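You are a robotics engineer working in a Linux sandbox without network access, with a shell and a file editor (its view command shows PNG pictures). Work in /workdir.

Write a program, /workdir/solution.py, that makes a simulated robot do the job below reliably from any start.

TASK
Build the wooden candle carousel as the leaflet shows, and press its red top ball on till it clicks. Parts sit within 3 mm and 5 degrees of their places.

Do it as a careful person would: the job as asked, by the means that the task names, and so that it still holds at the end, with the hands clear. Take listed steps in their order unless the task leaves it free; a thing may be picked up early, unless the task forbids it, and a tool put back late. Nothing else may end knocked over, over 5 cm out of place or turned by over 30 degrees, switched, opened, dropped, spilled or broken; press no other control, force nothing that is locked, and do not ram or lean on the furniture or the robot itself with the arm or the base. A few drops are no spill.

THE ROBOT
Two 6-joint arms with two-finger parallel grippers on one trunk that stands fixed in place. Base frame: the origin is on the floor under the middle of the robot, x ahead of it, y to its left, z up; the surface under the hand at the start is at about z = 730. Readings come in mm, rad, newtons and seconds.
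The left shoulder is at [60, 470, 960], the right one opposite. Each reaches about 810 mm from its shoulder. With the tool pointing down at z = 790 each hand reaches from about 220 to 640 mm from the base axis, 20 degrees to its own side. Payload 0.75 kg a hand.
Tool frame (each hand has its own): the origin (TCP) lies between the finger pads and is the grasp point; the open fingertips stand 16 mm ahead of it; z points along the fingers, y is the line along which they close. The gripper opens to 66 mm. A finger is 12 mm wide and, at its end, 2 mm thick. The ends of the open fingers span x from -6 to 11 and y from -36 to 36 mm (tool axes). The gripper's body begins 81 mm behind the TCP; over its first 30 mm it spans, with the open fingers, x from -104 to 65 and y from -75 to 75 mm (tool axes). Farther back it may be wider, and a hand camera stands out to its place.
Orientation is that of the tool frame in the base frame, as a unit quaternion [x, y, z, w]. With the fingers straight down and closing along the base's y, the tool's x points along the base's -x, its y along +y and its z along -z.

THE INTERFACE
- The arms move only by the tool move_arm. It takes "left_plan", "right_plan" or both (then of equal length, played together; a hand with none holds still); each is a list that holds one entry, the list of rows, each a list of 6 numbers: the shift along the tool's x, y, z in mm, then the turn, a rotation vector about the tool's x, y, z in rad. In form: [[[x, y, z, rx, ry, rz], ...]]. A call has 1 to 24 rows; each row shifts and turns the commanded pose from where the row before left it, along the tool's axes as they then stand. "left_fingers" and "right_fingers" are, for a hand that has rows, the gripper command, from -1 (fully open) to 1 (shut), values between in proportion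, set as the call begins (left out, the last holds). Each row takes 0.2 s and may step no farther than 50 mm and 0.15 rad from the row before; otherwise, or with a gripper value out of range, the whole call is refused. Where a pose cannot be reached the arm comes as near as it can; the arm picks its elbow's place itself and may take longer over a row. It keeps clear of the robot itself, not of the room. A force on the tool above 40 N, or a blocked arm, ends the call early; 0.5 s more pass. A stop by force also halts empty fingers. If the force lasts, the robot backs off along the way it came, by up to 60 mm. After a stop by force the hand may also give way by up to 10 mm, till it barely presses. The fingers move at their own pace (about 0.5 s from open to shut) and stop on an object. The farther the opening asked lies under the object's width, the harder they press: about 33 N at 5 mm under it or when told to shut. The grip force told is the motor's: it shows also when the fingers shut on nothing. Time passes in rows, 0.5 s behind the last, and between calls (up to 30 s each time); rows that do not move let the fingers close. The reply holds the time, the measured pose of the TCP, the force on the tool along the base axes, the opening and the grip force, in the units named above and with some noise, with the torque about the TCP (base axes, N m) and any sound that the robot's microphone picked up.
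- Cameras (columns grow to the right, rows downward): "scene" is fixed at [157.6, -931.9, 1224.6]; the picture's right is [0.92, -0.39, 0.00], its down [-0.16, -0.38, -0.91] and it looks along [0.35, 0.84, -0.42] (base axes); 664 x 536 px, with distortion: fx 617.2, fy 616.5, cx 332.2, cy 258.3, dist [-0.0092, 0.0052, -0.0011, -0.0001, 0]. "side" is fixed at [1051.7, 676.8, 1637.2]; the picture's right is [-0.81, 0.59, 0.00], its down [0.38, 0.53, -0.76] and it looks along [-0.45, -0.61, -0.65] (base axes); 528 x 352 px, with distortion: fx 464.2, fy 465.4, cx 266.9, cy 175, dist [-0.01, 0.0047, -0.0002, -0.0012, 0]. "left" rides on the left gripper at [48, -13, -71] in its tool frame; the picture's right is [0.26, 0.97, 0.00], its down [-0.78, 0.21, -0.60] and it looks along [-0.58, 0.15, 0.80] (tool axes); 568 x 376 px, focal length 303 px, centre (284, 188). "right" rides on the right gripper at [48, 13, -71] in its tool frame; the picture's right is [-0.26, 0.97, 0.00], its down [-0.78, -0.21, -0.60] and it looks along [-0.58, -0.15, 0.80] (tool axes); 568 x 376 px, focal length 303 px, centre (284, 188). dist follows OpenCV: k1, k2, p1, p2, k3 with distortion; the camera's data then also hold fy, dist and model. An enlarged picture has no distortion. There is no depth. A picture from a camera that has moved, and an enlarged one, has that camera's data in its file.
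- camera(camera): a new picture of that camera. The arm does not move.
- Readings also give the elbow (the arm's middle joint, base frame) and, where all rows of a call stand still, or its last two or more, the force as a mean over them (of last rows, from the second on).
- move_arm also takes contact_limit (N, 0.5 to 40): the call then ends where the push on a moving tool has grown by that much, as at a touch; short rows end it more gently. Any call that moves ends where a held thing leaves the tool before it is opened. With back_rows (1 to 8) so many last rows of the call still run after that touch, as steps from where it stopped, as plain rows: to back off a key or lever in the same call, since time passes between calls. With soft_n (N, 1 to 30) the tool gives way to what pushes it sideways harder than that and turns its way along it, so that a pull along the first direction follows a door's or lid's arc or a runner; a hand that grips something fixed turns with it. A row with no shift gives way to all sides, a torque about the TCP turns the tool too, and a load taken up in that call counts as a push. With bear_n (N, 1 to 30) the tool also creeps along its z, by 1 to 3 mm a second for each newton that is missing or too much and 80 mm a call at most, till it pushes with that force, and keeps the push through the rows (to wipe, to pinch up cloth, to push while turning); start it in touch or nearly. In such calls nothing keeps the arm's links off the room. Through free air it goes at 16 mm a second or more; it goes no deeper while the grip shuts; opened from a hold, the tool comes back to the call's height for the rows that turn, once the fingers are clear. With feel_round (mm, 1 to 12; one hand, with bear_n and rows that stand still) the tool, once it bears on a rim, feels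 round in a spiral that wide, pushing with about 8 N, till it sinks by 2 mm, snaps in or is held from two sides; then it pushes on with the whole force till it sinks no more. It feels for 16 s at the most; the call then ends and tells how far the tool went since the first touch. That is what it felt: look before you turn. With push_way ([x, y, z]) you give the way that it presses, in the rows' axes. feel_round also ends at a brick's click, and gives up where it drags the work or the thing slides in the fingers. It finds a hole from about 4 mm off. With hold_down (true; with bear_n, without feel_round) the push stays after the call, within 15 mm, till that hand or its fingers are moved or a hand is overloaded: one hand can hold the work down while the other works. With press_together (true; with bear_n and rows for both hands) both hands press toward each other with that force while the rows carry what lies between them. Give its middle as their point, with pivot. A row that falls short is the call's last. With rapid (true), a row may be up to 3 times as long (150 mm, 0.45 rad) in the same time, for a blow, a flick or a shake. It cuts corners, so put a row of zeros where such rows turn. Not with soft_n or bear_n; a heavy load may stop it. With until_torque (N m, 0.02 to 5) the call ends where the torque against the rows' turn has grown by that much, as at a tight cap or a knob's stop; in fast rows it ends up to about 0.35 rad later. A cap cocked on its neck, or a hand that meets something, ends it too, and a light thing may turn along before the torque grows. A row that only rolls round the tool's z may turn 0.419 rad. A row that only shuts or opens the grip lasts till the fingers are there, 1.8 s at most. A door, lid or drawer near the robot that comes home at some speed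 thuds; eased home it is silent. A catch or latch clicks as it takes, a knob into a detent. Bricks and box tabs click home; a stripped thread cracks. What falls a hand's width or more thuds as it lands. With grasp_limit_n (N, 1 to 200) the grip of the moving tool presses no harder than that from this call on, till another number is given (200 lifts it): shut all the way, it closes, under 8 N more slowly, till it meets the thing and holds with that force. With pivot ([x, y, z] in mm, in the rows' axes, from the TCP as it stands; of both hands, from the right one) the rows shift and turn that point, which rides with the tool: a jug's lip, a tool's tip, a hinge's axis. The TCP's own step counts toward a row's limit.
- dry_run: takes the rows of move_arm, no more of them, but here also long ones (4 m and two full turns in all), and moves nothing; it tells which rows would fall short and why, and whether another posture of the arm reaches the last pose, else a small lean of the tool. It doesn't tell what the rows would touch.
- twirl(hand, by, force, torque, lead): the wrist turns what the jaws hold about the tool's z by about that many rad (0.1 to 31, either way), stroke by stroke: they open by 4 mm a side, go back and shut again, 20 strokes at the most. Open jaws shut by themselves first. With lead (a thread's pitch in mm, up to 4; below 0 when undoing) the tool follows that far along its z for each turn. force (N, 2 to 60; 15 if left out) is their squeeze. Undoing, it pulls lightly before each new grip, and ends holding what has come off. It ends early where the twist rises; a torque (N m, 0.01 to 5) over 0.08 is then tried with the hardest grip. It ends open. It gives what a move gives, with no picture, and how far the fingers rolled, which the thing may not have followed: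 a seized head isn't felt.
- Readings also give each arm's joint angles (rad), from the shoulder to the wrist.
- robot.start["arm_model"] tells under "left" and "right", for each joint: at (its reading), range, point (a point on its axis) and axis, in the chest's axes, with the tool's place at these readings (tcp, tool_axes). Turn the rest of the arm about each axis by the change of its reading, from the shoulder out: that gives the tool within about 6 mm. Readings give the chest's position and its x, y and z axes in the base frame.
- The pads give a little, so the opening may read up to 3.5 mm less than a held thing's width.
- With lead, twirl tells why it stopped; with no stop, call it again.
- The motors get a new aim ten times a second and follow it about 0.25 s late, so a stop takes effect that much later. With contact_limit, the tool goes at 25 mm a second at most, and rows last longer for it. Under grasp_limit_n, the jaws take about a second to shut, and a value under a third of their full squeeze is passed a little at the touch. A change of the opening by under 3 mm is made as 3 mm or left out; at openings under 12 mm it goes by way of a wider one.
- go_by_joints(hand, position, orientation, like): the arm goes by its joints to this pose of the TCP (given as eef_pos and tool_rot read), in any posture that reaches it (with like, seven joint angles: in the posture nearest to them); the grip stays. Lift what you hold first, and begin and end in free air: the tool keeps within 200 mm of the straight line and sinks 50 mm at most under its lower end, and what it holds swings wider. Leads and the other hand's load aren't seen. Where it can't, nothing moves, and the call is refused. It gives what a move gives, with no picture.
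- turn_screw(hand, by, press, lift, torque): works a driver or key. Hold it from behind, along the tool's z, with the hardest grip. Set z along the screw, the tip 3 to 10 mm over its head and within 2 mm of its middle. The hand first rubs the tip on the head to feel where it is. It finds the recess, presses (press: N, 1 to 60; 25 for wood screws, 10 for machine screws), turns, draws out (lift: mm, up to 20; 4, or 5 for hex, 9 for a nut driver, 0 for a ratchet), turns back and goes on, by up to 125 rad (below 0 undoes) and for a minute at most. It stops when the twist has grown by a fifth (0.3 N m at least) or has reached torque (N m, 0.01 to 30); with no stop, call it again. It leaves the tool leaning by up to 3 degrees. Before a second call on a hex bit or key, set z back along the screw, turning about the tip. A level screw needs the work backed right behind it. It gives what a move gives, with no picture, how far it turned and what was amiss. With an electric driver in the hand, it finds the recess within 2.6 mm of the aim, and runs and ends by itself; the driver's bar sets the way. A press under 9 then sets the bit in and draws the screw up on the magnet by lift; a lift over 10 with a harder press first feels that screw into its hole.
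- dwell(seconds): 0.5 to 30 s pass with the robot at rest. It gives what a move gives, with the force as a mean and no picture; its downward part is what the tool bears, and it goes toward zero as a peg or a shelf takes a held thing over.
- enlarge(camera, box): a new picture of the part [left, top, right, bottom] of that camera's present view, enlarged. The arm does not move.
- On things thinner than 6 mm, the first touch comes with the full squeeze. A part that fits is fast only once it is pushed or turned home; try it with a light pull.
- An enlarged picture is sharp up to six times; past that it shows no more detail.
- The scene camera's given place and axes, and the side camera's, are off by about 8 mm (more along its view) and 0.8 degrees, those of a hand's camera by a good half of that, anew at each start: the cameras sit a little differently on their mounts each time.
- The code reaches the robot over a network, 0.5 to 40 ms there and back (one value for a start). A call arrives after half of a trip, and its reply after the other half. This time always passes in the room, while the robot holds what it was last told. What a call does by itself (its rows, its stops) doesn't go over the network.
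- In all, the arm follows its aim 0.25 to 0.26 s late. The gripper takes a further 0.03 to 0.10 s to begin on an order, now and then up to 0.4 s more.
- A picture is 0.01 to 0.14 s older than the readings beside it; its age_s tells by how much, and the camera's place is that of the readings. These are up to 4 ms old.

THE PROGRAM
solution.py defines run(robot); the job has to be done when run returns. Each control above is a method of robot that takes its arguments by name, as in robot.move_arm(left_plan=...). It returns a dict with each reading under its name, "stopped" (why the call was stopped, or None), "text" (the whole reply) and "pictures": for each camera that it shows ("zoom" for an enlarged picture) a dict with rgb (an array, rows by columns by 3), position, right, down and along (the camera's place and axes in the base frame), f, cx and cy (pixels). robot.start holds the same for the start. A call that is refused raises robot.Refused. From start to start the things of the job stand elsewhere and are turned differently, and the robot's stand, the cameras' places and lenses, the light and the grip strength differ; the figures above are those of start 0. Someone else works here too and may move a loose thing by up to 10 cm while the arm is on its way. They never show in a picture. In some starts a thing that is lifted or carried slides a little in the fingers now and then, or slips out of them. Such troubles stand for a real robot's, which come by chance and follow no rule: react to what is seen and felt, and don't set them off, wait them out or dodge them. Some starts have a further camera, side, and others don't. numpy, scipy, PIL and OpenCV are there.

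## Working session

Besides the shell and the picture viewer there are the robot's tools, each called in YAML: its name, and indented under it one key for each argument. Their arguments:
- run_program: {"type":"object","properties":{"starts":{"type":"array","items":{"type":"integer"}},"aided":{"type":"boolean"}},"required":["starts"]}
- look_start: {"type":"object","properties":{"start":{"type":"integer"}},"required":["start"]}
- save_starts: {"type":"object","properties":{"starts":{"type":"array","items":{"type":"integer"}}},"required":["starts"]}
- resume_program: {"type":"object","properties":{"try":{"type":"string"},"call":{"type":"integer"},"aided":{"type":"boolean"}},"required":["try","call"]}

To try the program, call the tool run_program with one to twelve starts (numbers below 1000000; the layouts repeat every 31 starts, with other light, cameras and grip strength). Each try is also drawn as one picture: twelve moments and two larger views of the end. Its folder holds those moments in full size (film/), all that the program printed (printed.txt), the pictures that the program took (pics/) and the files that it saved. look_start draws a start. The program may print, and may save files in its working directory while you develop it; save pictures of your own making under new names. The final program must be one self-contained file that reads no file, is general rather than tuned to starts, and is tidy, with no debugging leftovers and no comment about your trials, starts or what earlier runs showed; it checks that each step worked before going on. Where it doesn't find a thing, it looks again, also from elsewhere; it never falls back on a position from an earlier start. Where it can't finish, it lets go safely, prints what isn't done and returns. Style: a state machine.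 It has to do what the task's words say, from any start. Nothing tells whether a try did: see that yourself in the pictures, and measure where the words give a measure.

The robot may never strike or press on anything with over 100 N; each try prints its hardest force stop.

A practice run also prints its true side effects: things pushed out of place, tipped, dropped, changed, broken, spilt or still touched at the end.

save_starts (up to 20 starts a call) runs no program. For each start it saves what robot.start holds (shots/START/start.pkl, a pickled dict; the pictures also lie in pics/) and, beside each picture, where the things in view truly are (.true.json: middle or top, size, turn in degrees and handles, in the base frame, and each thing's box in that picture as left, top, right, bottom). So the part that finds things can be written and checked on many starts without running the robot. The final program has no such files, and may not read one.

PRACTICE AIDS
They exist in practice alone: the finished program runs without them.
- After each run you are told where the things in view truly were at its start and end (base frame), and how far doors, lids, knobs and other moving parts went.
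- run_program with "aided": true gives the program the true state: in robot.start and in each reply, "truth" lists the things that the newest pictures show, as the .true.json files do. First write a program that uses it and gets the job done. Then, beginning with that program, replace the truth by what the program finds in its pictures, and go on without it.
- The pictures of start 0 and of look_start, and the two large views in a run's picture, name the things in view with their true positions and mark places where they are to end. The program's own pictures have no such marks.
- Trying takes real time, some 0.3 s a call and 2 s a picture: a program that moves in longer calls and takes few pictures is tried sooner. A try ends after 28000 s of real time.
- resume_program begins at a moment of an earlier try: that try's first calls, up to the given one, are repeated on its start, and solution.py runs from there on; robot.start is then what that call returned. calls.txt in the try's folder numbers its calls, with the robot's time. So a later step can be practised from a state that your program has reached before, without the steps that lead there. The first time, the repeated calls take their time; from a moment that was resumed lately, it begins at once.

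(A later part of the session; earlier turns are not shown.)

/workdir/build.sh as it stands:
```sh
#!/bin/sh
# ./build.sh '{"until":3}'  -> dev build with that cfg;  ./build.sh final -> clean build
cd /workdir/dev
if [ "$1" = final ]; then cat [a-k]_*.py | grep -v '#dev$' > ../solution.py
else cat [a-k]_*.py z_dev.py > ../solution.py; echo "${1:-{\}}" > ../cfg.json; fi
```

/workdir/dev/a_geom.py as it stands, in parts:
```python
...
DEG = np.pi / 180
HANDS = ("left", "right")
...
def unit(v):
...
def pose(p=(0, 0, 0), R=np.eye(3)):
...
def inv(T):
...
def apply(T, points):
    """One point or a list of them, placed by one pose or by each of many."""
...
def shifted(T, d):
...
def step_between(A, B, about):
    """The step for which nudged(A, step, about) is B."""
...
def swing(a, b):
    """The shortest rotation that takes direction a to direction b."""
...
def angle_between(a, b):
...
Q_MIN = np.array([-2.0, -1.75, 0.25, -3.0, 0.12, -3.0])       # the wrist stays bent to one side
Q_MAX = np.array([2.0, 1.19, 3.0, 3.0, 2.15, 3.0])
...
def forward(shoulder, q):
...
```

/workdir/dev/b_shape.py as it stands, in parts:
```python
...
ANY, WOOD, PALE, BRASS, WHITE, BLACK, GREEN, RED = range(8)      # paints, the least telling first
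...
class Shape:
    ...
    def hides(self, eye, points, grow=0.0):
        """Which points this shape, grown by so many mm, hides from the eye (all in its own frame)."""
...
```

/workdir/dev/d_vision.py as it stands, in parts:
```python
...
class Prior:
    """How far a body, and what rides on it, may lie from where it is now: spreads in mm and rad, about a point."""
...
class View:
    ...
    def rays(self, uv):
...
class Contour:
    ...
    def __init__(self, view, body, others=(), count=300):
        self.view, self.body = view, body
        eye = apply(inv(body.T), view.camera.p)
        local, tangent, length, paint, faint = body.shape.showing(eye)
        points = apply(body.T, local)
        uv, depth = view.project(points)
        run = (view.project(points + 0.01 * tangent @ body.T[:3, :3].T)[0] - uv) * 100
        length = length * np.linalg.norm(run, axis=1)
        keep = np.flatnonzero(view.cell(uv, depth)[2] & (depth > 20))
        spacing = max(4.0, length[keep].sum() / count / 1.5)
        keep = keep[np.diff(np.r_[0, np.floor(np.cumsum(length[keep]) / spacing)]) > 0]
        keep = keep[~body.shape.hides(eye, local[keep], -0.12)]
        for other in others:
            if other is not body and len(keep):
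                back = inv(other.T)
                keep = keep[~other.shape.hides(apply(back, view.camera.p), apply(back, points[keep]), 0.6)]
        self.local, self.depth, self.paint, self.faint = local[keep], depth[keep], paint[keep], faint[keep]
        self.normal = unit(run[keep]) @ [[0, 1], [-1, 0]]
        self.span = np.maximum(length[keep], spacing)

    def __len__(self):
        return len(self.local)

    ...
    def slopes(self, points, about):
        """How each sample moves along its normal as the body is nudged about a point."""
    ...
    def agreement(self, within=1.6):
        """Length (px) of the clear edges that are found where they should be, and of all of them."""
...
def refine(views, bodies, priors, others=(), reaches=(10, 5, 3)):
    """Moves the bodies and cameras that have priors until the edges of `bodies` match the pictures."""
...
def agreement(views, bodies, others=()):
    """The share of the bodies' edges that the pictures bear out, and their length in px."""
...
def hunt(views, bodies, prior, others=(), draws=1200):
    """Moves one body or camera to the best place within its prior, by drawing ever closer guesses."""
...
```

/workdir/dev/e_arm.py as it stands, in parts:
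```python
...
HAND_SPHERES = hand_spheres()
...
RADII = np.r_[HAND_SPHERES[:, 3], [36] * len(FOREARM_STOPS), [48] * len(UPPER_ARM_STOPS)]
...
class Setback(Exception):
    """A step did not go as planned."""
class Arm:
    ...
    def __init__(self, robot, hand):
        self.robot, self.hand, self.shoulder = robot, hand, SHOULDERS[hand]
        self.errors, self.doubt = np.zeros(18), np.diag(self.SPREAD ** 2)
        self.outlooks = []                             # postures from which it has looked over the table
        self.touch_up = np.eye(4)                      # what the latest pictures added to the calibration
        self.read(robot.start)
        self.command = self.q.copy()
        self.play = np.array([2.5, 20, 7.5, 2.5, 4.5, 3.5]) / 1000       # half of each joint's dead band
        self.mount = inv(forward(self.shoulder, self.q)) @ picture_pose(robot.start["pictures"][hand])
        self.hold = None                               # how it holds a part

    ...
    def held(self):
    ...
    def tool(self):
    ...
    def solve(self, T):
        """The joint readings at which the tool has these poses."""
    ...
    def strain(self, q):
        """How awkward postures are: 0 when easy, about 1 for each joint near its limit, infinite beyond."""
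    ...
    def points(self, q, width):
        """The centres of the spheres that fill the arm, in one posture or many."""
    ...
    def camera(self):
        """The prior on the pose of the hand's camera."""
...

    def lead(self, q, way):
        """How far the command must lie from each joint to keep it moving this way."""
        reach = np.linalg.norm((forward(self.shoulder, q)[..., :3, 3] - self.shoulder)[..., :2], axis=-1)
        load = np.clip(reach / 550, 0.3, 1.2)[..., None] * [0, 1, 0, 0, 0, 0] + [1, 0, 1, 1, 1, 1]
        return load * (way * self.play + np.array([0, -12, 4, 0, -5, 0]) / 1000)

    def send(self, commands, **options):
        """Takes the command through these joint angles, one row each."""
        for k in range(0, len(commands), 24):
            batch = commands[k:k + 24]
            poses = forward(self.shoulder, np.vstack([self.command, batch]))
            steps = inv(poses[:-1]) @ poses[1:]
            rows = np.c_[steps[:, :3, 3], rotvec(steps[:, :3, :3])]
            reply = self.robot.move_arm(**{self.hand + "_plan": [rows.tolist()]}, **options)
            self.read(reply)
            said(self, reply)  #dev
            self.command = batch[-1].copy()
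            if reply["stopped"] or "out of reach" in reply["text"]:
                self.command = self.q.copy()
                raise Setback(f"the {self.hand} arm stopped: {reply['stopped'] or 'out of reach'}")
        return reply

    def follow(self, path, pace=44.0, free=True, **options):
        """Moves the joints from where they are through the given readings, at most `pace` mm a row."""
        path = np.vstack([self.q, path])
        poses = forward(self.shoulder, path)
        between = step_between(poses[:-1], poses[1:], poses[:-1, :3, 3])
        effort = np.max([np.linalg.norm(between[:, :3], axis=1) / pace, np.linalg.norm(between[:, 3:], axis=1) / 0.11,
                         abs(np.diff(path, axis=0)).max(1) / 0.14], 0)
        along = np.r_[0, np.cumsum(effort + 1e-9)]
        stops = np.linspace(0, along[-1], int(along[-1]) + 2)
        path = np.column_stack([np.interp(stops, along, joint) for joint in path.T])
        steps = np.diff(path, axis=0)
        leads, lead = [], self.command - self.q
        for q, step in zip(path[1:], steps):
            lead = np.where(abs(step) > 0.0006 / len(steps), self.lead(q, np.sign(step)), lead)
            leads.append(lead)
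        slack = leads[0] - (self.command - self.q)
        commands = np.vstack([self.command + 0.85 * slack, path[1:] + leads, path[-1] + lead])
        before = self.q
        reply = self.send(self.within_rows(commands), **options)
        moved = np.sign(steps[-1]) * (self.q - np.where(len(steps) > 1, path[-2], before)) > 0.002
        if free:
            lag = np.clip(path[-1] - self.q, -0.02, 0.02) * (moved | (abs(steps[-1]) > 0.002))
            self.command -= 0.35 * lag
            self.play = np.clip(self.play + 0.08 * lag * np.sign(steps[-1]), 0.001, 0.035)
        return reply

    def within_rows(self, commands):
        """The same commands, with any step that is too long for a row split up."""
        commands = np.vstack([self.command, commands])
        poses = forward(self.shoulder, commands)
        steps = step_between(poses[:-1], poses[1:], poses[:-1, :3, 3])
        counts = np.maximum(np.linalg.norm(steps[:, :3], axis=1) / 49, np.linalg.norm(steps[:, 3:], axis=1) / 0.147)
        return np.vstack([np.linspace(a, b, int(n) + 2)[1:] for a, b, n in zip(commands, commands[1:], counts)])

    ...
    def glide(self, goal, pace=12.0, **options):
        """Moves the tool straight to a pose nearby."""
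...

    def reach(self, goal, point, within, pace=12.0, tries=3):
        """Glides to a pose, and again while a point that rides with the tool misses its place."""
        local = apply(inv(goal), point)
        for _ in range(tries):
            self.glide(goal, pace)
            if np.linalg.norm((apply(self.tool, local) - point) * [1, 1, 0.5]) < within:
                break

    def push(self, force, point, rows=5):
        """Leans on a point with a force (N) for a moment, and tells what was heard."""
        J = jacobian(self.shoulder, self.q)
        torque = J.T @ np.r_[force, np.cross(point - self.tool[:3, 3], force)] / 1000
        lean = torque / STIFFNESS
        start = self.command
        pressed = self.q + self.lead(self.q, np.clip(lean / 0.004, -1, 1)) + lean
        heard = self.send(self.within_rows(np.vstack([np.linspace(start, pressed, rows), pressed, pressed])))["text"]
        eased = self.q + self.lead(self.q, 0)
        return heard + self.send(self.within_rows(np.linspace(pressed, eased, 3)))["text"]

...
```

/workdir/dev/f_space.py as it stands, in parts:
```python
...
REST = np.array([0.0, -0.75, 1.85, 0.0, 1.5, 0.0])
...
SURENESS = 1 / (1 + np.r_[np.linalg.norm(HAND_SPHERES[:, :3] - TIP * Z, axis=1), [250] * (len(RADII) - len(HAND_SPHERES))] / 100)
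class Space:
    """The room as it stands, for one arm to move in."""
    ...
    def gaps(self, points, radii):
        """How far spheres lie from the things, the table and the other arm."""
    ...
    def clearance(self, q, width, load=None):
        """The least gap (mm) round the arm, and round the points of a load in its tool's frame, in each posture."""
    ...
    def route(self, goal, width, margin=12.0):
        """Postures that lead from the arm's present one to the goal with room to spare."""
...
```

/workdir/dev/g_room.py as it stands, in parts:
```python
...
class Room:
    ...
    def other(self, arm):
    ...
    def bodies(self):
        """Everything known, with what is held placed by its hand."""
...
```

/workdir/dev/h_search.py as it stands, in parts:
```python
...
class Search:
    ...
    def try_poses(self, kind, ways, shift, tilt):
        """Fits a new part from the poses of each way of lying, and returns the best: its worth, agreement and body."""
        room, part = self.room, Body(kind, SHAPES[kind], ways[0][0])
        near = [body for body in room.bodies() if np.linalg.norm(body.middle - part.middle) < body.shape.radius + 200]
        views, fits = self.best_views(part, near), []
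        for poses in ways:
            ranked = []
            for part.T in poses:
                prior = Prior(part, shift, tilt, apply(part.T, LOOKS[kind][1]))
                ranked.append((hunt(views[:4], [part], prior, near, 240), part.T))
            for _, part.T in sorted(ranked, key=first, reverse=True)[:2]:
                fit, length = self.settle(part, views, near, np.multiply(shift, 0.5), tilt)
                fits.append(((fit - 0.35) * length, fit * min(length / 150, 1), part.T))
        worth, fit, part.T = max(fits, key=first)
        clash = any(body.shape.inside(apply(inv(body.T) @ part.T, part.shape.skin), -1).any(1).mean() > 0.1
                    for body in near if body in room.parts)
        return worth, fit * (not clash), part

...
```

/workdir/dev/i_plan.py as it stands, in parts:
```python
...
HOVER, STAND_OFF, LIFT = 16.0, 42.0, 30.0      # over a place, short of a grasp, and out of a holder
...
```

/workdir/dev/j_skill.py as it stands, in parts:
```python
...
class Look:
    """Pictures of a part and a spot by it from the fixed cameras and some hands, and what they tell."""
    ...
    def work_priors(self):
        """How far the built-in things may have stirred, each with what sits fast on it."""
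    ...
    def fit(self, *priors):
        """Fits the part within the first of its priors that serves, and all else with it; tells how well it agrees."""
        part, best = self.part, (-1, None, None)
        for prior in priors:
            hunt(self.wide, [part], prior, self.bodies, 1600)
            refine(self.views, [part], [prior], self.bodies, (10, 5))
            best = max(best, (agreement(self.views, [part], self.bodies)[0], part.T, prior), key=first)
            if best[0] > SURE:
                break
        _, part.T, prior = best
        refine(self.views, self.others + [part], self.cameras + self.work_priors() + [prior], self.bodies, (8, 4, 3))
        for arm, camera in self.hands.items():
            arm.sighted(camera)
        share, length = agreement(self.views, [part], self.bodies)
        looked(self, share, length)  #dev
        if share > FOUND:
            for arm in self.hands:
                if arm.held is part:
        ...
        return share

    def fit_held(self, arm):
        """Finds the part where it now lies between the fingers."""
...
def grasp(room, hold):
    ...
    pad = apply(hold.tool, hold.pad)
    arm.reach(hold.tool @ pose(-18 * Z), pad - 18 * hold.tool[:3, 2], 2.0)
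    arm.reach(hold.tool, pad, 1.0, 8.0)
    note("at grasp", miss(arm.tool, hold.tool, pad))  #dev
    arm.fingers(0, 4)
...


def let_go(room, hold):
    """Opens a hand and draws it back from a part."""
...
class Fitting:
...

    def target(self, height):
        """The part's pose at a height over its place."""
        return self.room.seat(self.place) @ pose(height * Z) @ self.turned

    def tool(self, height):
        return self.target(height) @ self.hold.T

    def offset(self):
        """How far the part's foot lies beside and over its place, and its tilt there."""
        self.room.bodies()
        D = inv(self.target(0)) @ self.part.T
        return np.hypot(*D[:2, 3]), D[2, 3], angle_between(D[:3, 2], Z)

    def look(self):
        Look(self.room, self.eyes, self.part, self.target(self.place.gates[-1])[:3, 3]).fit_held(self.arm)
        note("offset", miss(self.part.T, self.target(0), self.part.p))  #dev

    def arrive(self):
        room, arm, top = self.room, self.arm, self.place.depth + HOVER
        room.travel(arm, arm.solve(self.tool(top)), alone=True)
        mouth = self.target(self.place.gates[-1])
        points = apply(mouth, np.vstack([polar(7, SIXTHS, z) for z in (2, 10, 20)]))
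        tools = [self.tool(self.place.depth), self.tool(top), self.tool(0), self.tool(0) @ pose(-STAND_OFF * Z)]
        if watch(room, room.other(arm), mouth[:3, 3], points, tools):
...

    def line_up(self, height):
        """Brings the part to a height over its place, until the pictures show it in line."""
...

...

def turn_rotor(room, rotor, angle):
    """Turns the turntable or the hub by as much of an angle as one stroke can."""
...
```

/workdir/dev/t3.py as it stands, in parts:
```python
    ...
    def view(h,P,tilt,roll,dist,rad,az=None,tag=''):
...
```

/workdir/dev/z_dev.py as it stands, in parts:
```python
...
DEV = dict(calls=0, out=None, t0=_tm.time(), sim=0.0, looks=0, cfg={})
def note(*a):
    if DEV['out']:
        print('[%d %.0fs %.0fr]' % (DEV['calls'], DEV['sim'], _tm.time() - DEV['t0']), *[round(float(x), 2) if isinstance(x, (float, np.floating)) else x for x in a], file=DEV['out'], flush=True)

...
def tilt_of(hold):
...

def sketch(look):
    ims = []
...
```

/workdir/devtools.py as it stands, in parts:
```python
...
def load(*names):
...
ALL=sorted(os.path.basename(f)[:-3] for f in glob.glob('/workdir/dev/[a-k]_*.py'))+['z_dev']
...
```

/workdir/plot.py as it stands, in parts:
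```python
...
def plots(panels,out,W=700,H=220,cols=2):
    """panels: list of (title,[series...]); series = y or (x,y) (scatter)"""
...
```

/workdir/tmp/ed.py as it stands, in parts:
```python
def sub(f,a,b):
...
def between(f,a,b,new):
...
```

View /workdir/tmp/o.png

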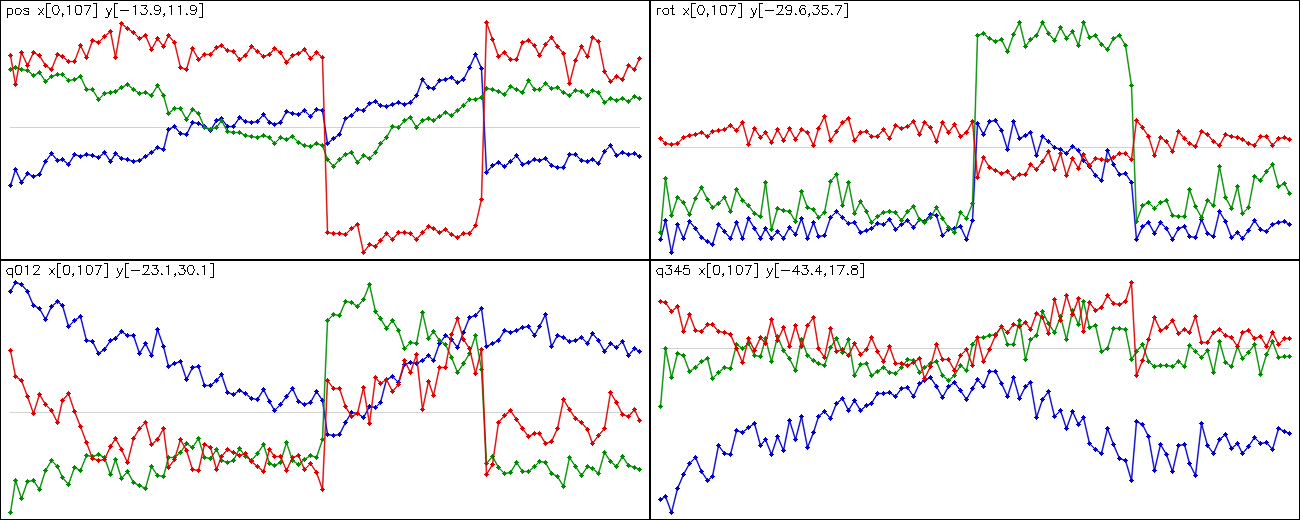

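```bash
cd /workdir && cat >> devtools.py <<'E'
def job_from(g,path):
    class R: pass
    return g['load_job']('/workdir/'+path,R())
E
cat > tmp/r1.py <<'E'
from devtools import *
g=load(*ALL);globals().update(g)
job=job_from(g,'runs/014_start3/ck0243_fit.pkl');room=job.room;f=job.plan;arm=f.arm
room.other(arm).q=REST.copy()
sp=Space(room,arm);load_=apply(arm.grip,arm.held.shape.skin[::4])
print(arm.q,arm.width,tilt_of(arm.hold),sp.clearance(arm.q,arm.width,load_))
T=f.tool(f.place.depth+HOVER)
for name,P in [('goal',T)]+[('up%d'%d,shifted(T,d*Z)) for d in (25,50,110)]+[('back%d'%d,T@pose(-d*Z)) for d in (20,40,60,100)]:
    q=arm.solve(P);print(name,q,arm.strain(q),sp.clearance(q,arm.width),sp.clearance(q,arm.width,load_))
for m in (12,6,3):
    try: t=time.time();print(m,len(sp.route(arm.solve(T),arm.width,m)),time.time()-t)
    except Setback as e: print(m,e)
E
./py tmp/r1.py
```

```text
[-0.31  0.99  0.94 -0.54  1.52 -1.23] 20.8 30 -0.8076434641944639
goal [-0.61  0.94  0.95 -0.61  1.09 -1.98] 0.05030844825725035 7.3603931082373215 7.3603931082373215
up25 [-0.61  0.9   0.93 -0.59  1.14 -2.01] 0.051014420455611255 10.008891370945772 10.008891370945772
up50 [-0.61  0.88  0.9  -0.58  1.19 -2.04] 0.051832407303003716 14.154138569241528 10.684250667400377
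up110 [-0.61  0.84  0.78 -0.55  1.34 -2.13] 0.054361277739215084 16.290786824433617 11.595933312849692
back20 [-0.6   0.89  0.98 -0.6   1.12 -1.98] 0.050022787425757664 12.70812654846018 12.70812654846018
back40 [-0.58  0.85  1.   -0.6   1.14 -1.97] 0.049783408717272985 20.206342911819508 20.206342911819508
back60 [-0.56  0.81  1.01 -0.6   1.17 -1.97] 0.049589276658303594 28.577439330139487 28.577439330139487
back100 [-0.53  0.75  1.02 -0.59  1.24 -1.97] 0.049338780384844946 51.81996300556927 51.81996300556927
12 22 0.8550968170166016
6 22 0.6424596309661865
3 22 0.6828932762145996
```

```bash
cd /workdir && cat >> tmp/r1.py <<'E'
P=arm.points(arm.q,arm.width);G=sp.gaps(P,RADII)*SURENESS;k=G.argmin();print(k,len(HAND_SPHERES),P[k],RADII[k],G[k],HAND_SPHERES[min(k,len(HAND_SPHERES)-1)])
for b in room.bodies():
    d=np.linalg.norm(apply(b.T,b.shape.skin)-P[k],axis=1).min() if len(b.shape.skin) else 999
    if d<40: print(b.name,b.p,b.up,d)
print(step_between(np.eye(4),arm.touch_up,arm.tool[:3,3]))
E
./py tmp/r1.py | tail -5; grep " look " runs/014_start3/log.txt | tail -3 | cut -c1-200
```

```text
3 22 0.6206932067871094
0 104 [529.82 201.93 782.82] 0.9776086956521738 4.70921560854881 [-1.03 -1.09 15.    0.98 -1.  ]
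tree [518.02 205.65 767.83] [ 0.04 -0.02  1.  ] 2.4842338782051927
tree [521.29 206.63 738.14] [-0.  0.  1.] 5.771599919883069
[ 0.55 -0.07  0.75 -0.   -0.    0.  ]
[229 248s 292r] look tree 0.90 sc0.92/728 le0.80/434 le0.93/815 ri0.86/284 ri0.94/648 others 0.88 sd [0.12, 0.2, 0.1]
[233 266s 310r] look tree 0.53 le0.53/299 le0.54/479 others 0.82 sd [0.25, 0.2, 1.54]
[243 275s 322r] look tree 0.84 sc0.92/598 si0.92/352 le0.75/525 le0.78/541 others 0.73 sd [0.13, 0.2, 0.15]
```

```bash
cd /workdir && ./py -c "
import cv2
a=cv2.imread('runs/014_start3/look0233.jpg');b=cv2.imread('runs/014_start12/look0125.jpg')
import numpy as np
cv2.imwrite('tmp/o.png',np.hstack([a[:376,568:1136],b[:376,1136:]]))"
```

```text
(no output)
```

View /workdir/tmp/o.png

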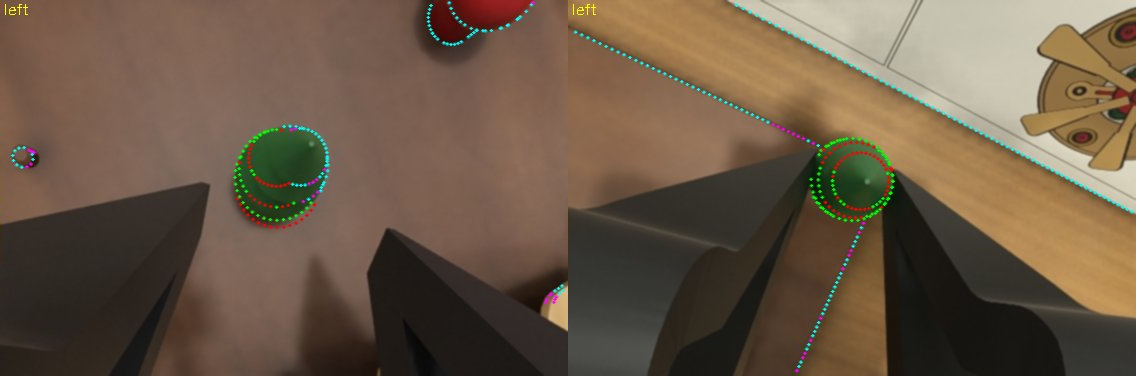

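```bash
cd /workdir && python3 - <<'E'
import sys; sys.path.insert(0,'tmp')
from ed import *
sub('d_vision.py','''        self.normal = unit(run[keep]) @ [[0, 1], [-1, 0]]
''','''        self.normal = unit(run[keep]) @ [[0, 1], [-1, 0]]
        if GREEN in self.paint:                        # a tier hardly shows against the tier behind it
            beyond = view.camera.p + view.rays(uv[keep] + self.normal * view.f / self.depth[:, None]) * (self.depth[:, None] + 60)
            self.faint |= body.shape.hides(eye, apply(inv(body.T), beyond))
''')
sub('h_search.py','''part.shape.skin), -1).any(1).mean() > 0.1''','''part.shape.skin), 0.3).any(1).mean() > 0.3''')
sub('e_arm.py','''        self.play = np.array([2.5, 20, 7.5, 2.5, 4.5, 3.5]) / 1000       # half of each joint's dead band
''','''        self.way = np.ones(6)                          # which way each joint was last driven
        self.trim = np.zeros((2, 6))                   # what the latest moves taught about its lead, each way
''')
between('e_arm.py','    def lead(self','    def send(self','''    def lead(self, q, way):
        """How far the command must lie from each joint to keep it moving this way."""
        reach = np.linalg.norm((forward(self.shoulder, q)[:3, 3] - self.shoulder)[:2])
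        load = np.clip(reach / 550, 0.3, 1.2) * np.array([0, 1, 0, 0, 0, 0]) + [1, 0, 1, 1, 1, 1]
        usual = load * (way * np.array([2.5, 20, 7.5, 2.5, 4.5, 3.5]) + [0, -12, 4, 0, -5, 0]) / 1000
        return usual + (self.trim[0] * (1 - way) + self.trim[1] * (1 + way)) / 2

''')
between('e_arm.py','        leads, lead = [], self.command - self.q','    def within_rows','''        leads, lead = [], self.command - self.q
        for q, step in zip(path[1:], steps):
            driven = abs(step) > 0.0008 / len(steps)
            self.way = np.where(driven, np.sign(step), self.way)
            lead = np.where(driven, self.lead(q, self.way), lead)
            leads.append(lead)
        slack = leads[0] - (self.command - self.q)
        commands = np.vstack([self.command + 0.8 * slack, path[1:] + leads])[int(abs(slack).max() < 0.012):]
        reply = self.send(self.within_rows(commands), **options)
        logged(self, path, driven, free)  #dev
        if free:
            lag = np.clip(path[-1] - self.q, -0.015, 0.015) * driven
            stuck = (abs(self.q - path[0]) < 0.001) & (abs(lag) > 0.002)
            self.trim += lag * np.where([self.way < 0, self.way > 0], np.where(stuck, 0.9, 0.35), 0.1)
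        return reply

''')
between('e_arm.py','    def reach(self','    def push(self','''    def edge(self, goal, point, free=True):
        """One short move toward a pose, true at a point that rides with the tool.

        The shoulder sticks the most, so rather than turn it back by a little, the tool leans a little."""
        here = apply(self.tool @ inv(goal), point)
        miss, J = step_between(self.tool, goal, here), self.slopes(self.q, here)[:, :6]
        weight = np.repeat([1, 25], 3)
        step = np.linalg.lstsq(J * weight[:, None], miss * weight, rcond=1e-3)[0]
        if -0.012 < step[1] * self.way[1] < 0:
            step = np.linalg.lstsq(J * weight[:, None] * [1, 0, 1, 1, 1, 1], miss * weight, rcond=1e-3)[0]
        if abs(step).max() > 0.3 or np.any((self.q + step < Q_MIN - 0.04) | (self.q + step > Q_MAX + 0.04)):
            raise Setback(f"the {self.hand} arm cannot reach there")
        self.follow([self.q + step], 5.0, free)

    def reach(self, goal, point, within):
        """Glides to a pose, and edges on while a point that rides with the tool misses its place."""
        self.glide(goal, 8.0)
        for _ in range(3):
            if np.linalg.norm(apply(self.tool @ inv(goal), point) - point) > within:
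                self.edge(goal, point)

''')
sub('j_skill.py','''    arm.reach(hold.tool @ pose(-18 * Z), pad - 18 * hold.tool[:3, 2], 2.0)
    arm.reach(hold.tool, pad, 1.0, 8.0)
''','''    arm.reach(hold.tool @ pose(-18 * Z), pad - 18 * hold.tool[:3, 2], 2.5)
    arm.reach(hold.tool, pad, 1.2)
''')
sub('j_skill.py','''        part, best = self.part, (-1, None, None)
''','''        part, best, work = self.part, (-1, None, None), self.work_priors()
        for prior in work[1:]:
            if agreement(self.views, prior.group, self.bodies)[0] < 0.8:
                rocked = Prior(prior.body, 1, [0.06, 0.06, 0.15], prior.about, riders=prior.group[1:])
                hunt(self.wide, prior.group, rocked, self.bodies, 1600)
                refine(self.views, prior.group, [rocked], self.bodies, (10, 5))
''')
sub('j_skill.py','''self.cameras + self.work_priors() + [prior]''','''self.cameras + self.work_priors() + [prior]''')
between('j_skill.py','    def target(self, height)','    def arrive(self)','''    def target(self, height):
        """The part's pose at a height over its place, upright even while what bears it rocks."""
        seat = self.room.seat(self.place) @ pose(height * Z) @ self.turned
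        return pose(seat[:3, 3], swing(seat[:3, 2], Z) @ seat[:3, :3])

    def tool(self, height):
        return self.target(height) @ self.hold.T

    def offset(self):
        """How far the part's foot lies beside and over its place."""
        self.room.bodies()
        foot = apply(inv(self.room.seat(self.place)), self.part.p)
        return np.hypot(*foot[:2]), foot[2]

    def look(self):
        Look(self.room, self.eyes, self.part, self.target(self.place.gates[-1])[:3, 3]).fit_held(self.arm)
        note("  seen", miss(self.part.T, self.target(self.offset()[1]), self.part.p), self.offset(), "host tilt", angle_between(self.room.seat(self.place)[:3, 2], Z) / DEG)  #dev

    def step(self, height, free):
        self.arm.edge(self.tool(height), self.target(height)[:3, 3], free)
        note("  step", height, miss(self.arm.tool @ self.arm.grip, self.target(self.offset()[1]), self.part.p), self.offset())  #dev

''')
between('j_skill.py','    def line_up(self','def turn_rotor','''    def thread(self, gate):
        """Brings the part in line just over a gate, and through it."""
        while self.offset()[1] > gate + 5:
            before = self.offset()[1]
            self.step(max(before - 7, gate + 3), True)
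            if self.offset()[1] > before - 0.5:
                self.step(before - 4, True)
                break
        for _ in range(12):
            self.look()
            aside, height = self.offset()
            if height < gate - 2 and aside < 2:
                return
            for _ in range(3):
                if self.offset()[0] > 0.7:
                    self.step(np.clip(self.offset()[1] - 0.5, gate + 1.5, gate + 4), self.offset()[1] > gate + 1)
            if aside < 1.5 and self.offset()[0] < 0.9:
                self.step(min(self.offset()[1] - 2, gate - 3), False)
                if self.offset()[1] > gate - 2 and self.offset()[0] < 1.2:
                    self.step(gate - 4, False)
        raise Setback(f"the {self.part.name} does not go in")

    def sink(self):
        """Lowers the threaded part, and pushes it where it sticks, till it is home."""
        enough = 2.5 if self.part.name == "tree" else 1.0
        for _ in range(10):
            before = self.offset()[1]
            if before < enough:
                return
            self.step(max(before - 4, enough - 2), False)
            if self.offset()[1] > before - 0.5 and before - self.offset()[1] < 0.3:
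                break
        for force in (3, 8, 16, 26):
            if self.part.name == "tree":
                return
            heard = self.arm.push(-force * Z, self.part.p)
            note("push", force)  #dev
            self.look()
            if self.offset()[1] < enough and (self.part.name != "ball" or "click" in heard):
                return

    def run(self):
        self.arrive()
        for gate in self.place.gates:
            self.thread(gate)
        self.sink()
        let_go(self.room, self.hold)
        self.part.place = self.place
        share = Look(self.room, self.eyes, self.part, self.part.p).fit(Prior(self.part, 1.5, 0.04), Prior(self.part, 4, 0.15))
        note("built", miss(self.part.T, self.target(0), self.part.p), share)  #dev


''')
sub('z_dev.py','def sketch(look)','''def logged(arm, path, driven, free):
    if DEV['out']:
        with open('moves.txt', 'a') as f:
            print(HANDS.index(arm.hand), int(free), int(arm.hold is not None), *path[0], *path[-1], *arm.command, *arm.q, *(arm.way * driven), *(path[-1] - path[-2]), file=f)


def sketch(look)''')
sub('z_dev.py',"*[round(float(x), 2) if isinstance(x, (float, np.floating)) else x for x in a]","*[np.round(np.array(x, float), 2).tolist() if isinstance(x, (float, np.floating, tuple)) else x for x in a]")
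E
./build.sh '{"until":8}'; ./py -c "import solution"
```

```text
(no output)
```

run_program:
  starts: [12,3]

```text
start 12: the program ran to its end; ended at 358 s after 328 calls; force stops 0; side effects: cc tree is still touched; picture: runs/019_start12/film.png
truly, at the start (base frame, mm): carousel base middle [435.0, -50.0, 744.0], turned -90.0 degrees; carousel turntable middle [505.0, -377.0, 829.0], turned -90.0 degrees; little fir tree middle [389.0, 340.0, 759.0], turned 76.0 degrees; turned post middle [370.0, -222.0, 811.0], turned -90.0 degrees; small red candle middle [305.0, -222.0, 773.0], turned -90.0 degrees; little fir tree middle [460.0, 102.0, 767.0], turned -90.0 degrees; turned post middle [370.0, -302.0, 811.0], turned -90.0 degrees; small red candle middle [305.0, -302.0, 773.0], turned -90.0 degrees; little fir tree middle [557.0, 87.0, 767.0], turned 58.0 degrees; turned post middle [370.0, -382.0, 811.0], turned -90.0 degrees; small red candle middle [305.0, -382.0, 773.0], turned -90.0 degrees; three-armed top frame middle [492.0, -250.0, 751.0], turned -90.0 degrees; vane hub middle [288.0, 75.0, 747.0], turned 95.0 degrees; wooden vane middle [300.0, 260.0, 756.0], turned -90.0 degrees; wooden vane middle [346.0, 260.0, 756.0], turned -90.0 degrees; wooden vane middle [392.0, 260.0, 756.0], turned -90.0 degrees
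truly, at the end (base frame, mm): carousel base middle [435.0, -50.0, 744.0], turned -90.0 degrees; carousel turntable middle [435.0, -50.0, 839.0], turned 146.0 degrees; little fir tree middle [386.0, 340.0, 788.0], turned 78.0 degrees; turned post middle [370.0, -222.0, 811.0], turned -90.0 degrees; small red candle middle [305.0, -222.0, 773.0], turned -90.0 degrees; little fir tree middle [447.0, -74.0, 795.0], turned 29.0 degrees; turned post middle [370.0, -302.0, 811.0], turned -90.0 degrees; small red candle middle [305.0, -302.0, 773.0], turned -90.0 degrees; little fir tree middle [450.0, -29.0, 795.0], turned -75.0 degrees; turned post middle [370.0, -382.0, 811.0], turned -90.0 degrees; small red candle middle [305.0, -382.0, 773.0], turned -90.0 degrees; three-armed top frame middle [492.0, -250.0, 751.0], turned -90.0 degrees; vane hub middle [289.0, 75.0, 747.0], turned 95.0 degrees; wooden vane middle [301.0, 260.0, 756.0], turned -90.0 degrees; wooden vane middle [347.0, 260.0, 756.0], turned -90.0 degrees; wooden vane middle [393.0, 260.0, 756.0], turned -90.0 degrees

start 3: the program ran to its end; ended at 156 s after 154 calls; force stops 0; side effects: cc table is still touched; picture: runs/019_start3/film.png
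truly, at the start (base frame, mm): carousel base middle [485.0, 0.0, 744.0], turned -90.0 degrees; carousel turntable middle [555.0, -327.0, 829.0], turned -90.0 degrees; little fir tree middle [510.0, 207.0, 767.0], turned -90.0 degrees; turned post middle [420.0, -172.0, 811.0], turned -90.0 degrees; small red candle middle [355.0, -172.0, 773.0], turned -90.0 degrees; little fir tree middle [304.0, 161.0, 759.0], turned -178.0 degrees; turned post middle [420.0, -252.0, 811.0], turned -90.0 degrees; small red candle middle [355.0, -252.0, 773.0], turned -90.0 degrees; little fir tree middle [641.0, 178.0, 750.0], turned 151.0 degrees; turned post middle [420.0, -332.0, 811.0], turned -90.0 degrees; small red candle middle [355.0, -332.0, 773.0], turned -90.0 degrees; three-armed top frame middle [542.0, -200.0, 751.0], turned -90.0 degrees; vane hub middle [370.0, 180.0, 747.0], turned -90.0 degrees; wooden vane middle [350.0, 310.0, 756.0], turned -90.0 degrees; wooden vane middle [396.0, 310.0, 756.0], turned -90.0 degrees; wooden vane middle [442.0, 310.0, 756.0], turned -90.0 degrees
truly, at the end (base frame, mm): carousel base middle [485.0, 0.0, 744.0], turned -90.0 degrees; carousel turntable middle [480.0, -59.0, 836.0], turned -80.0 degrees; little fir tree middle [510.0, 207.0, 767.0], turned -90.0 degrees; turned post middle [419.0, -172.0, 811.0], turned -90.0 degrees; small red candle middle [354.0, -172.0, 773.0], turned -90.0 degrees; little fir tree middle [304.0, 161.0, 759.0], turned -178.0 degrees; turned post middle [419.0, -252.0, 811.0], turned -90.0 degrees; small red candle middle [354.0, -252.0, 773.0], turned -90.0 degrees; little fir tree middle [641.0, 178.0, 750.0], turned 151.0 degrees; turned post middle [419.0, -332.0, 811.0], turned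 -90.0 degrees; small red candle middle [354.0, -332.0, 773.0], turned -90.0 degrees; three-armed top frame middle [541.0, -200.0, 751.0], turned -90.0 degrees; vane hub middle [370.0, 180.0, 747.0], turned -90.0 degrees; wooden vane middle [350.0, 310.0, 756.0], turned -90.0 degrees; wooden vane middle [396.0, 310.0, 756.0], turned -90.0 degrees; wooden vane middle [442.0, 310.0, 756.0], turned -90.0 degrees
```

```bash
cd /workdir && cat > lg <<'E'
#!/bin/bash
# lg run [from_call] [lines]: compact log
awk -v f="${2:-0}" '{c=substr($1,2)+0; if (c>=f || $1 !~ /^\[/) print}' /workdir/runs/$1/log.txt | sed -E 's/^\[([0-9]+) [0-9]+s [0-9]+r\]/\1/; s/, / /g' | cut -c1-${W:-170} | grep -v "${V:- look }" | head -${3:-70}
E
chmod +x lg; ./lg 019_start3 0 45; echo; ./lg 019_start12 60 120
```

```text
0 ===== survey
47 missing []
47 ===== choose
47 plan turntable 0.28 right -30 0.0
47 ===== fetch
58 at grasp [0.1 0.4 0.3 0.1 0.9 0.5]
59 width 8.6 of 10.0
65 ===== carry
65 carry 0.09 0.09 None
65 ===== fit
74   seen [1.7 3.2 0.0 -0.3 -0.6 -0.5] [3.62 26.89] host tilt 0.0
75   step 19.89 [-2.2 -2.0 0.0 -0.8 0.1 -0.4] [2.97 11.35]
81   seen [-4.5 -4.9 0.1 -1.0 0.5 -0.4] [6.65 10.81] host tilt 0.0
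82   step 11.7 [1.3 -1.2 0.0 -0.2 -0.4 -0.4] [1.8 12.13]
83   step 11.7 [0.6 -0.3 0.0 -0.1 -0.3 -0.2] [0.68 11.25]
89   seen [0.7 -0.3 0.0 -0.2 -0.2 -0.1] [0.75 11.33] host tilt 0.0
90   step 11.7 [1.3 -0.0 0.0 -0.1 -0.2 -0.2] [1.35 11.75]
91   step 11.7 [-0.4 0.4 0.0 -0.1 0.2 -0.0] [0.57 12.03]
92   step 7.2 [2.1 1.4 0.0 0.3 -0.1 -0.1] [2.51 9.13]
98   seen [1.0 0.7 -0.0 0.1 0.2 -0.1] [1.26 9.05] host tilt 0.0
99   step 11.7 [1.3 0.2 -0.0 -0.5 0.3 0.1] [1.33 10.76]
100   step 11.7 [0.0 0.1 -0.0 -0.2 -0.1 0.2] [0.12 12.25]
101   step 7.2 [2.0 0.4 0.0 0.4 -0.3 0.4] [2.02 11.62]
107   seen [1.6 0.3 0.0 0.4 -0.1 0.4] [1.62 11.42] host tilt 0.0
108   step 11.7 [0.9 -1.3 0.0 -0.2 -0.2 0.2] [1.57 13.15]
109   step 12.65 [-1.6 0.4 0.0 -0.1 0.1 -0.2] [1.67 13.62]
110   step 13.12 [-0.1 0.1 0.0 0.2 0.1 -0.0] [0.1 14.3]
116   seen [0.4 0.0 0.0 0.1 -0.1 -0.0] [0.41 14.41] host tilt 0.0
117   step 7.2 [-0.5 0.9 0.0 0.4 -0.3 0.4] [1.05 8.06]
123   seen [-0.4 0.3 -0.0 0.2 -0.5 0.5] [0.5 7.57] host tilt 0.0
124   step 3.57 [3.4 1.6 0.0 0.1 -0.3 0.1] [3.71 9.55]
126 push 3
132   seen [4.0 2.4 0.1 0.6 -0.6 0.9] [4.71 11.8] host tilt 0.0
134 push 8
140   seen [4.8 -3.3 0.0 1.7 -1.8 1.4] [5.84 10.27] host tilt 0.0
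142 push 16
148   seen [7.2 -1.0 0.3 10.9 -4.6 3.6] [7.27 16.26] host tilt 0.0
150 push 26
154 SETBACK the turntable is not in the right hand as it should be
154 end base [495.2 -0.2 730.0] tilt 0.0 head -0.0

65 ===== carry
65 carry 0.09 0.09 None
65 ===== fit
73   seen [5.3 1.0 0.1 -0.4 -0.6 -0.5] [5.35 26.74] host tilt 0.0
74   step 19.74 [2.0 -0.6 0.0 -0.7 -0.2 -0.2] [2.11 19.25]
75   step 13.2 [2.5 0.1 0.0 -0.4 -0.3 0.0] [2.5 15.4]
76   step 13.2 [1.9 -0.5 0.0 -0.3 -0.1 -0.1] [1.98 13.38]
82   seen [1.0 -1.6 0.0 -0.4 0.0 -0.1] [1.91 12.99] host tilt 0.0
83   step 12.49 [0.5 -2.1 0.0 -0.5 0.1 -0.1] [2.17 12.18]
84   step 11.7 [-0.7 -0.7 0.0 -0.2 0.2 0.4] [1.01 9.57]
85   step 11.7 [1.6 -2.4 0.0 -0.4 -0.1 -0.5] [2.88 10.42]
91   seen [1.8 -2.7 0.0 -0.3 -0.0 -0.6] [3.25 10.49] host tilt 0.0
92   step 11.7 [-0.7 -1.3 0.0 -0.3 0.2 0.1] [1.49 11.16]
93   step 11.7 [0.2 2.3 0.0 0.3 0.1 -0.4] [2.29 13.55]
94   step 13.05 [1.2 -1.8 0.0 -0.5 -0.1 0.0] [2.14 12.8]
100   seen [1.1 -1.9 0.0 -0.6 -0.1 0.1] [2.16 12.61] host tilt 0.0
101   step 12.11 [-0.5 -0.5 0.0 -0.2 0.3 0.3] [0.71 11.65]
102   step 11.7 [3.4 -0.2 0.0 -0.1 -0.3 -0.3] [3.41 11.94]
103   step 11.7 [-2.9 -2.1 0.1 -0.5 0.6 -0.1] [3.55 10.7]
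109   seen [-3.4 -2.0 0.1 -0.5 0.8 -0.1] [3.93 10.81] host tilt 0.0
110   step 11.7 [1.1 0.1 0.0 -0.3 -0.0 -0.1] [1.12 12.73]
111   step 12.23 [0.3 1.4 -0.0 -0.0 0.1 -0.0] [1.43 12.53]
112   step 12.03 [1.9 -1.7 0.0 -0.7 -0.3 0.2] [2.5 12.59]
118   seen [2.2 -1.4 0.0 -0.7 -0.4 0.2] [2.59 12.4] host tilt 0.0
119   step 11.9 [-0.4 -0.1 0.0 -0.4 0.1 0.2] [0.4 11.94]
125   seen [-0.3 -0.3 0.0 -0.4 0.1 0.2] [0.43 11.75] host tilt 0.0
126   step 7.2 [-0.0 -0.4 0.0 -0.1 0.3 -0.6] [0.44 7.21]
132   seen [0.1 0.2 -0.0 0.0 0.2 -0.6] [0.21 7.29] host tilt 0.0
133   step 3.29 [0.0 0.0 0.0 0.0 -0.1 -0.1] [0.05 1.8]
134   step -1.0 [0.0 -0.5 0.0 -0.1 -0.0 0.1] [0.51 0.01]
142 built [-0.0 -0.4 0.2 -0.1 0.0 0.1] 0.94
142 ===== choose
142 plan tree 1.09 left 30 0.0
142 ===== fetch
154 at grasp [-0.7 0.1 -1.0 0.3 0.5 0.2]
155 width 20.0 of 20.2
160 ===== carry
160 carry 0.76 0.76 None
160 ===== fit
166   seen [0.7 -2.2 -0.0 0.4 -0.5 0.7] [2.32 22.04] host tilt 0.03
167   step 15.04 [1.4 -2.8 0.0 -0.1 -0.4 0.1] [3.11 15.95]
168   step 10.2 [0.4 -3.1 0.1 -0.9 -0.4 -0.1] [3.09 16.56]
169   step 11.95 [-0.4 -1.6 0.0 -0.6 -0.2 -0.1] [1.63 15.59]
173   seen [-0.5 -0.5 0.0 -0.7 -0.1 -0.1] [0.72 16.06] host tilt 0.11
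174   step 11.2 [0.7 1.7 0.0 0.2 0.1 0.2] [1.83 12.76]
175   step 11.2 [1.9 -0.7 -0.0 0.2 -0.2 0.1] [2.05 11.63]
176   step 11.13 [-0.3 2.5 0.0 1.0 0.3 0.3] [2.56 9.77]
181   seen [-0.5 2.4 0.0 1.0 0.2 0.2] [2.43 9.81] host tilt 0.11
182   step 9.31 [-1.6 1.1 0.0 0.7 0.4 0.1] [1.96 8.88]
183   step 8.7 [0.5 -1.0 0.0 -0.1 -0.0 0.1] [1.14 8.41]
184   step 8.7 [-0.3 0.7 0.0 0.3 0.1 0.0] [0.81 5.92]
189   seen [-0.1 1.0 0.0 0.3 0.2 0.0] [0.97 6.01] host tilt 0.1
190   step 8.7 [-1.2 4.5 0.1 1.1 0.5 0.3] [4.69 5.6]
191   step 8.7 [0.6 -0.1 -0.0 0.1 -0.0 -0.0] [0.58 7.73]
192   step 4.2 [0.9 -1.6 0.0 -0.2 -0.6 -0.2] [1.83 6.46]
197   seen [1.6 -4.0 0.1 -0.2 -0.6 4.2] [4.28 7.09] host tilt 2.91
198   step 8.7 [-0.1 -1.7 -0.0 -0.6 -0.4 0.0] [1.75 13.48]
199   step 11.2 [-0.6 -0.9 -0.0 -0.6 -0.3 -0.1] [1.09 11.64]
200   step 11.14 [0.2 0.5 0.0 -0.6 0.3 -0.4] [0.55 10.98]
204   seen [-0.3 1.1 -0.0 -0.5 0.4 -1.0] [1.15 10.33] host tilt 0.19
205   step 9.83 [0.8 4.3 0.0 0.4 0.0 0.4] [4.34 10.95]
206   step 10.45 [-0.3 -1.9 0.0 -0.1 -0.1 -0.4] [1.93 11.55]
207   step 11.05 [0.9 1.8 -0.0 0.1 0.3 0.4] [2.03 9.01]
212   seen [0.5 1.9 0.0 0.2 0.4 0.4] [2.01 8.84] host tilt 0.14
213   step 8.7 [1.6 0.8 0.0 0.0 -0.2 0.1] [1.81 8.68]
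214   step 8.7 [-0.1 2.4 0.0 0.5 0.1 0.0] [2.43 6.79]
215   step 8.7 [-1.2 -0.0 0.0 0.0 0.3 -0.1] [1.2 7.79]
220   seen [-0.5 -0.3 -0.0 0.9 -1.2 -0.1] [0.56 8.11] host tilt 0.11
221   step 4.2 [-0.8 -2.3 -0.0 -0.0 -0.3 -0.5] [2.42 4.4]
225   seen [0.2 -1.1 0.0 -0.6 2.1 -2.3] [1.13 5.57] host tilt 7.09
226   step 8.7 [0.5 0.5 0.1 -0.2 -0.1 -0.2] [0.65 8.71]
227   step 4.2 [-0.6 0.6 -0.1 0.1 -0.1 0.2] [0.83 5.48]
228   step 3.2 [0.3 -0.3 0.0 0.0 0.2 -0.1] [0.44 4.09]
232   seen [-0.5 -0.1 -0.0 -0.1 -0.4 -1.4] [0.49 3.39] host tilt 2.25
233   step 0.5 [-0.3 1.5 -0.0 0.2 -0.1 -0.1] [1.5 1.34]
241 built [-0.2 0.1 -0.0 -0.1 -0.1 3.0] 0.85
241 ===== choose
241 plan tree 1.38 left -45 0.0
241 ===== fetch
248 at grasp [0.1 -0.3 0.3 -0.3 0.3 -0.1]
249 width 20.5 of 20.2
254 ===== carry
254 carry 0.76 0.76 None
254 ===== fit
261   seen [0.6 1.4 -0.0 0.1 0.2 -0.2] [1.52 19.75] host tilt 0.08
262   step 12.75 [-1.6 0.8 0.0 0.4 0.4 -0.3] [1.81 10.54]
267   seen [-2.5 1.1 0.0 -1.6 1.4 -0.3] [2.72 10.27] host tilt 0.14
268   step 9.77 [0.9 -0.2 0.0 -0.1 -0.0 0.2] [0.92 9.04]
269   step 8.7 [-0.5 -1.1 0.0 0.1 0.3 0.3] [1.17 9.13]
270   step 8.7 [-2.1 -1.1 0.0 0.0 0.4 -0.2] [2.39 8.33]
274   seen [-2.3 -1.1 0.0 -0.1 0.6 0.0] [2.54 8.3] host tilt 0.12
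275   step 8.7 [-0.3 -0.5 -0.0 0.1 -0.0 -0.4] [0.61 9.02]
280   seen [0.0 -0.6 0.0 -0.0 -0.0 -0.3] [0.58 9.3] host tilt 0.13
281   step 4.2 [0.3 0.6 -0.0 0.1 0.3 0.1] [0.66 1.84]
286   seen [-0.2 0.4 0.0 0.1 0.3 0.6] [0.42 1.4] host tilt 0.16
293 built [-0.1 0.4 0.1 -0.2 0.0 0.1] 0.91
293 ===== choose
293 plan tree 3.18 left 30 -120.0
293 ===== turn
302 at grasp [0.4 0.4 0.1 -0.1 -0.3 -0.1]
303 width 8.5 of 10.0
310 ===== choose
310 plan tree 1.18 left 30 0.0
310 ===== fetch
321 at grasp [-1.4 -0.4 -0.1 -0.5 0.7 -0.4]
322 width 20.0 of 20.2
327 ===== carry
327 carry 0.62 0.62 None
327 ===== fit
328 said right ["right hand out of reach approached as far as the arm can: row 17 (row 17: the arm can't take that pose from this posture; short by 37.0 mm and 0.087 rad)
328 SETBACK the right arm stopped: out of reach
328 end base [439.1 -62.1 730.0] tilt 0.0 head 0.0
328 end turntable [-0.1 -0.3 18.1] tilt 0.1 head -63.8
328 end tree [11.8 -23.6 35.9] tilt 0.2 head 116.3
328 end tree [14.5 21.6 35.7] tilt 0.2 head -120.8
```

```bash
cd /workdir && grep "out of reach" runs/019_start12/log.txt | head -1 | cut -c1-600; cat > tmp/a5.py <<'E'
from devtools import *
from plot import plots
g=load('a_geom');globals().update(g)
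P=[]
for r in sys.argv[1:]:
    M=np.loadtxt(f'runs/{r}/moves.txt')
    for h in (0,1):
        m=M[M[:,0]==h];q0,qe,c,q,w,ls=[m[:,3+6*k:9+6*k] for k in range(6)]
        if len(m)<25: continue
        for j in range(6):
            d=(q-q0)[:,j];e=np.clip((c-q)[:,j]*1e3,-45,45);n=np.arange(len(m));ok=m[:,1]>0
            up=ok&(d>0.002)&(w[:,j]>0);dn=ok&(d<-0.002)&(w[:,j]<0);rest=~up&~dn
            P.append(('%s h%d j%d'%(r,h,j),[(n[dn],e[dn]),(n[rest],e[rest]),(n[up],e[up])]))
plots(P,'tmp/o.png',W=500,H=150,cols=3)
E
./py tmp/a5.py 019_start12 019_start3
```

```text
[328 358s 446r] said right ["right hand out of reach, approached as far as the arm can: row 17 (row 17: the arm can't take that pose from this posture; short by 37.0 mm and 0.087 rad)"]
```

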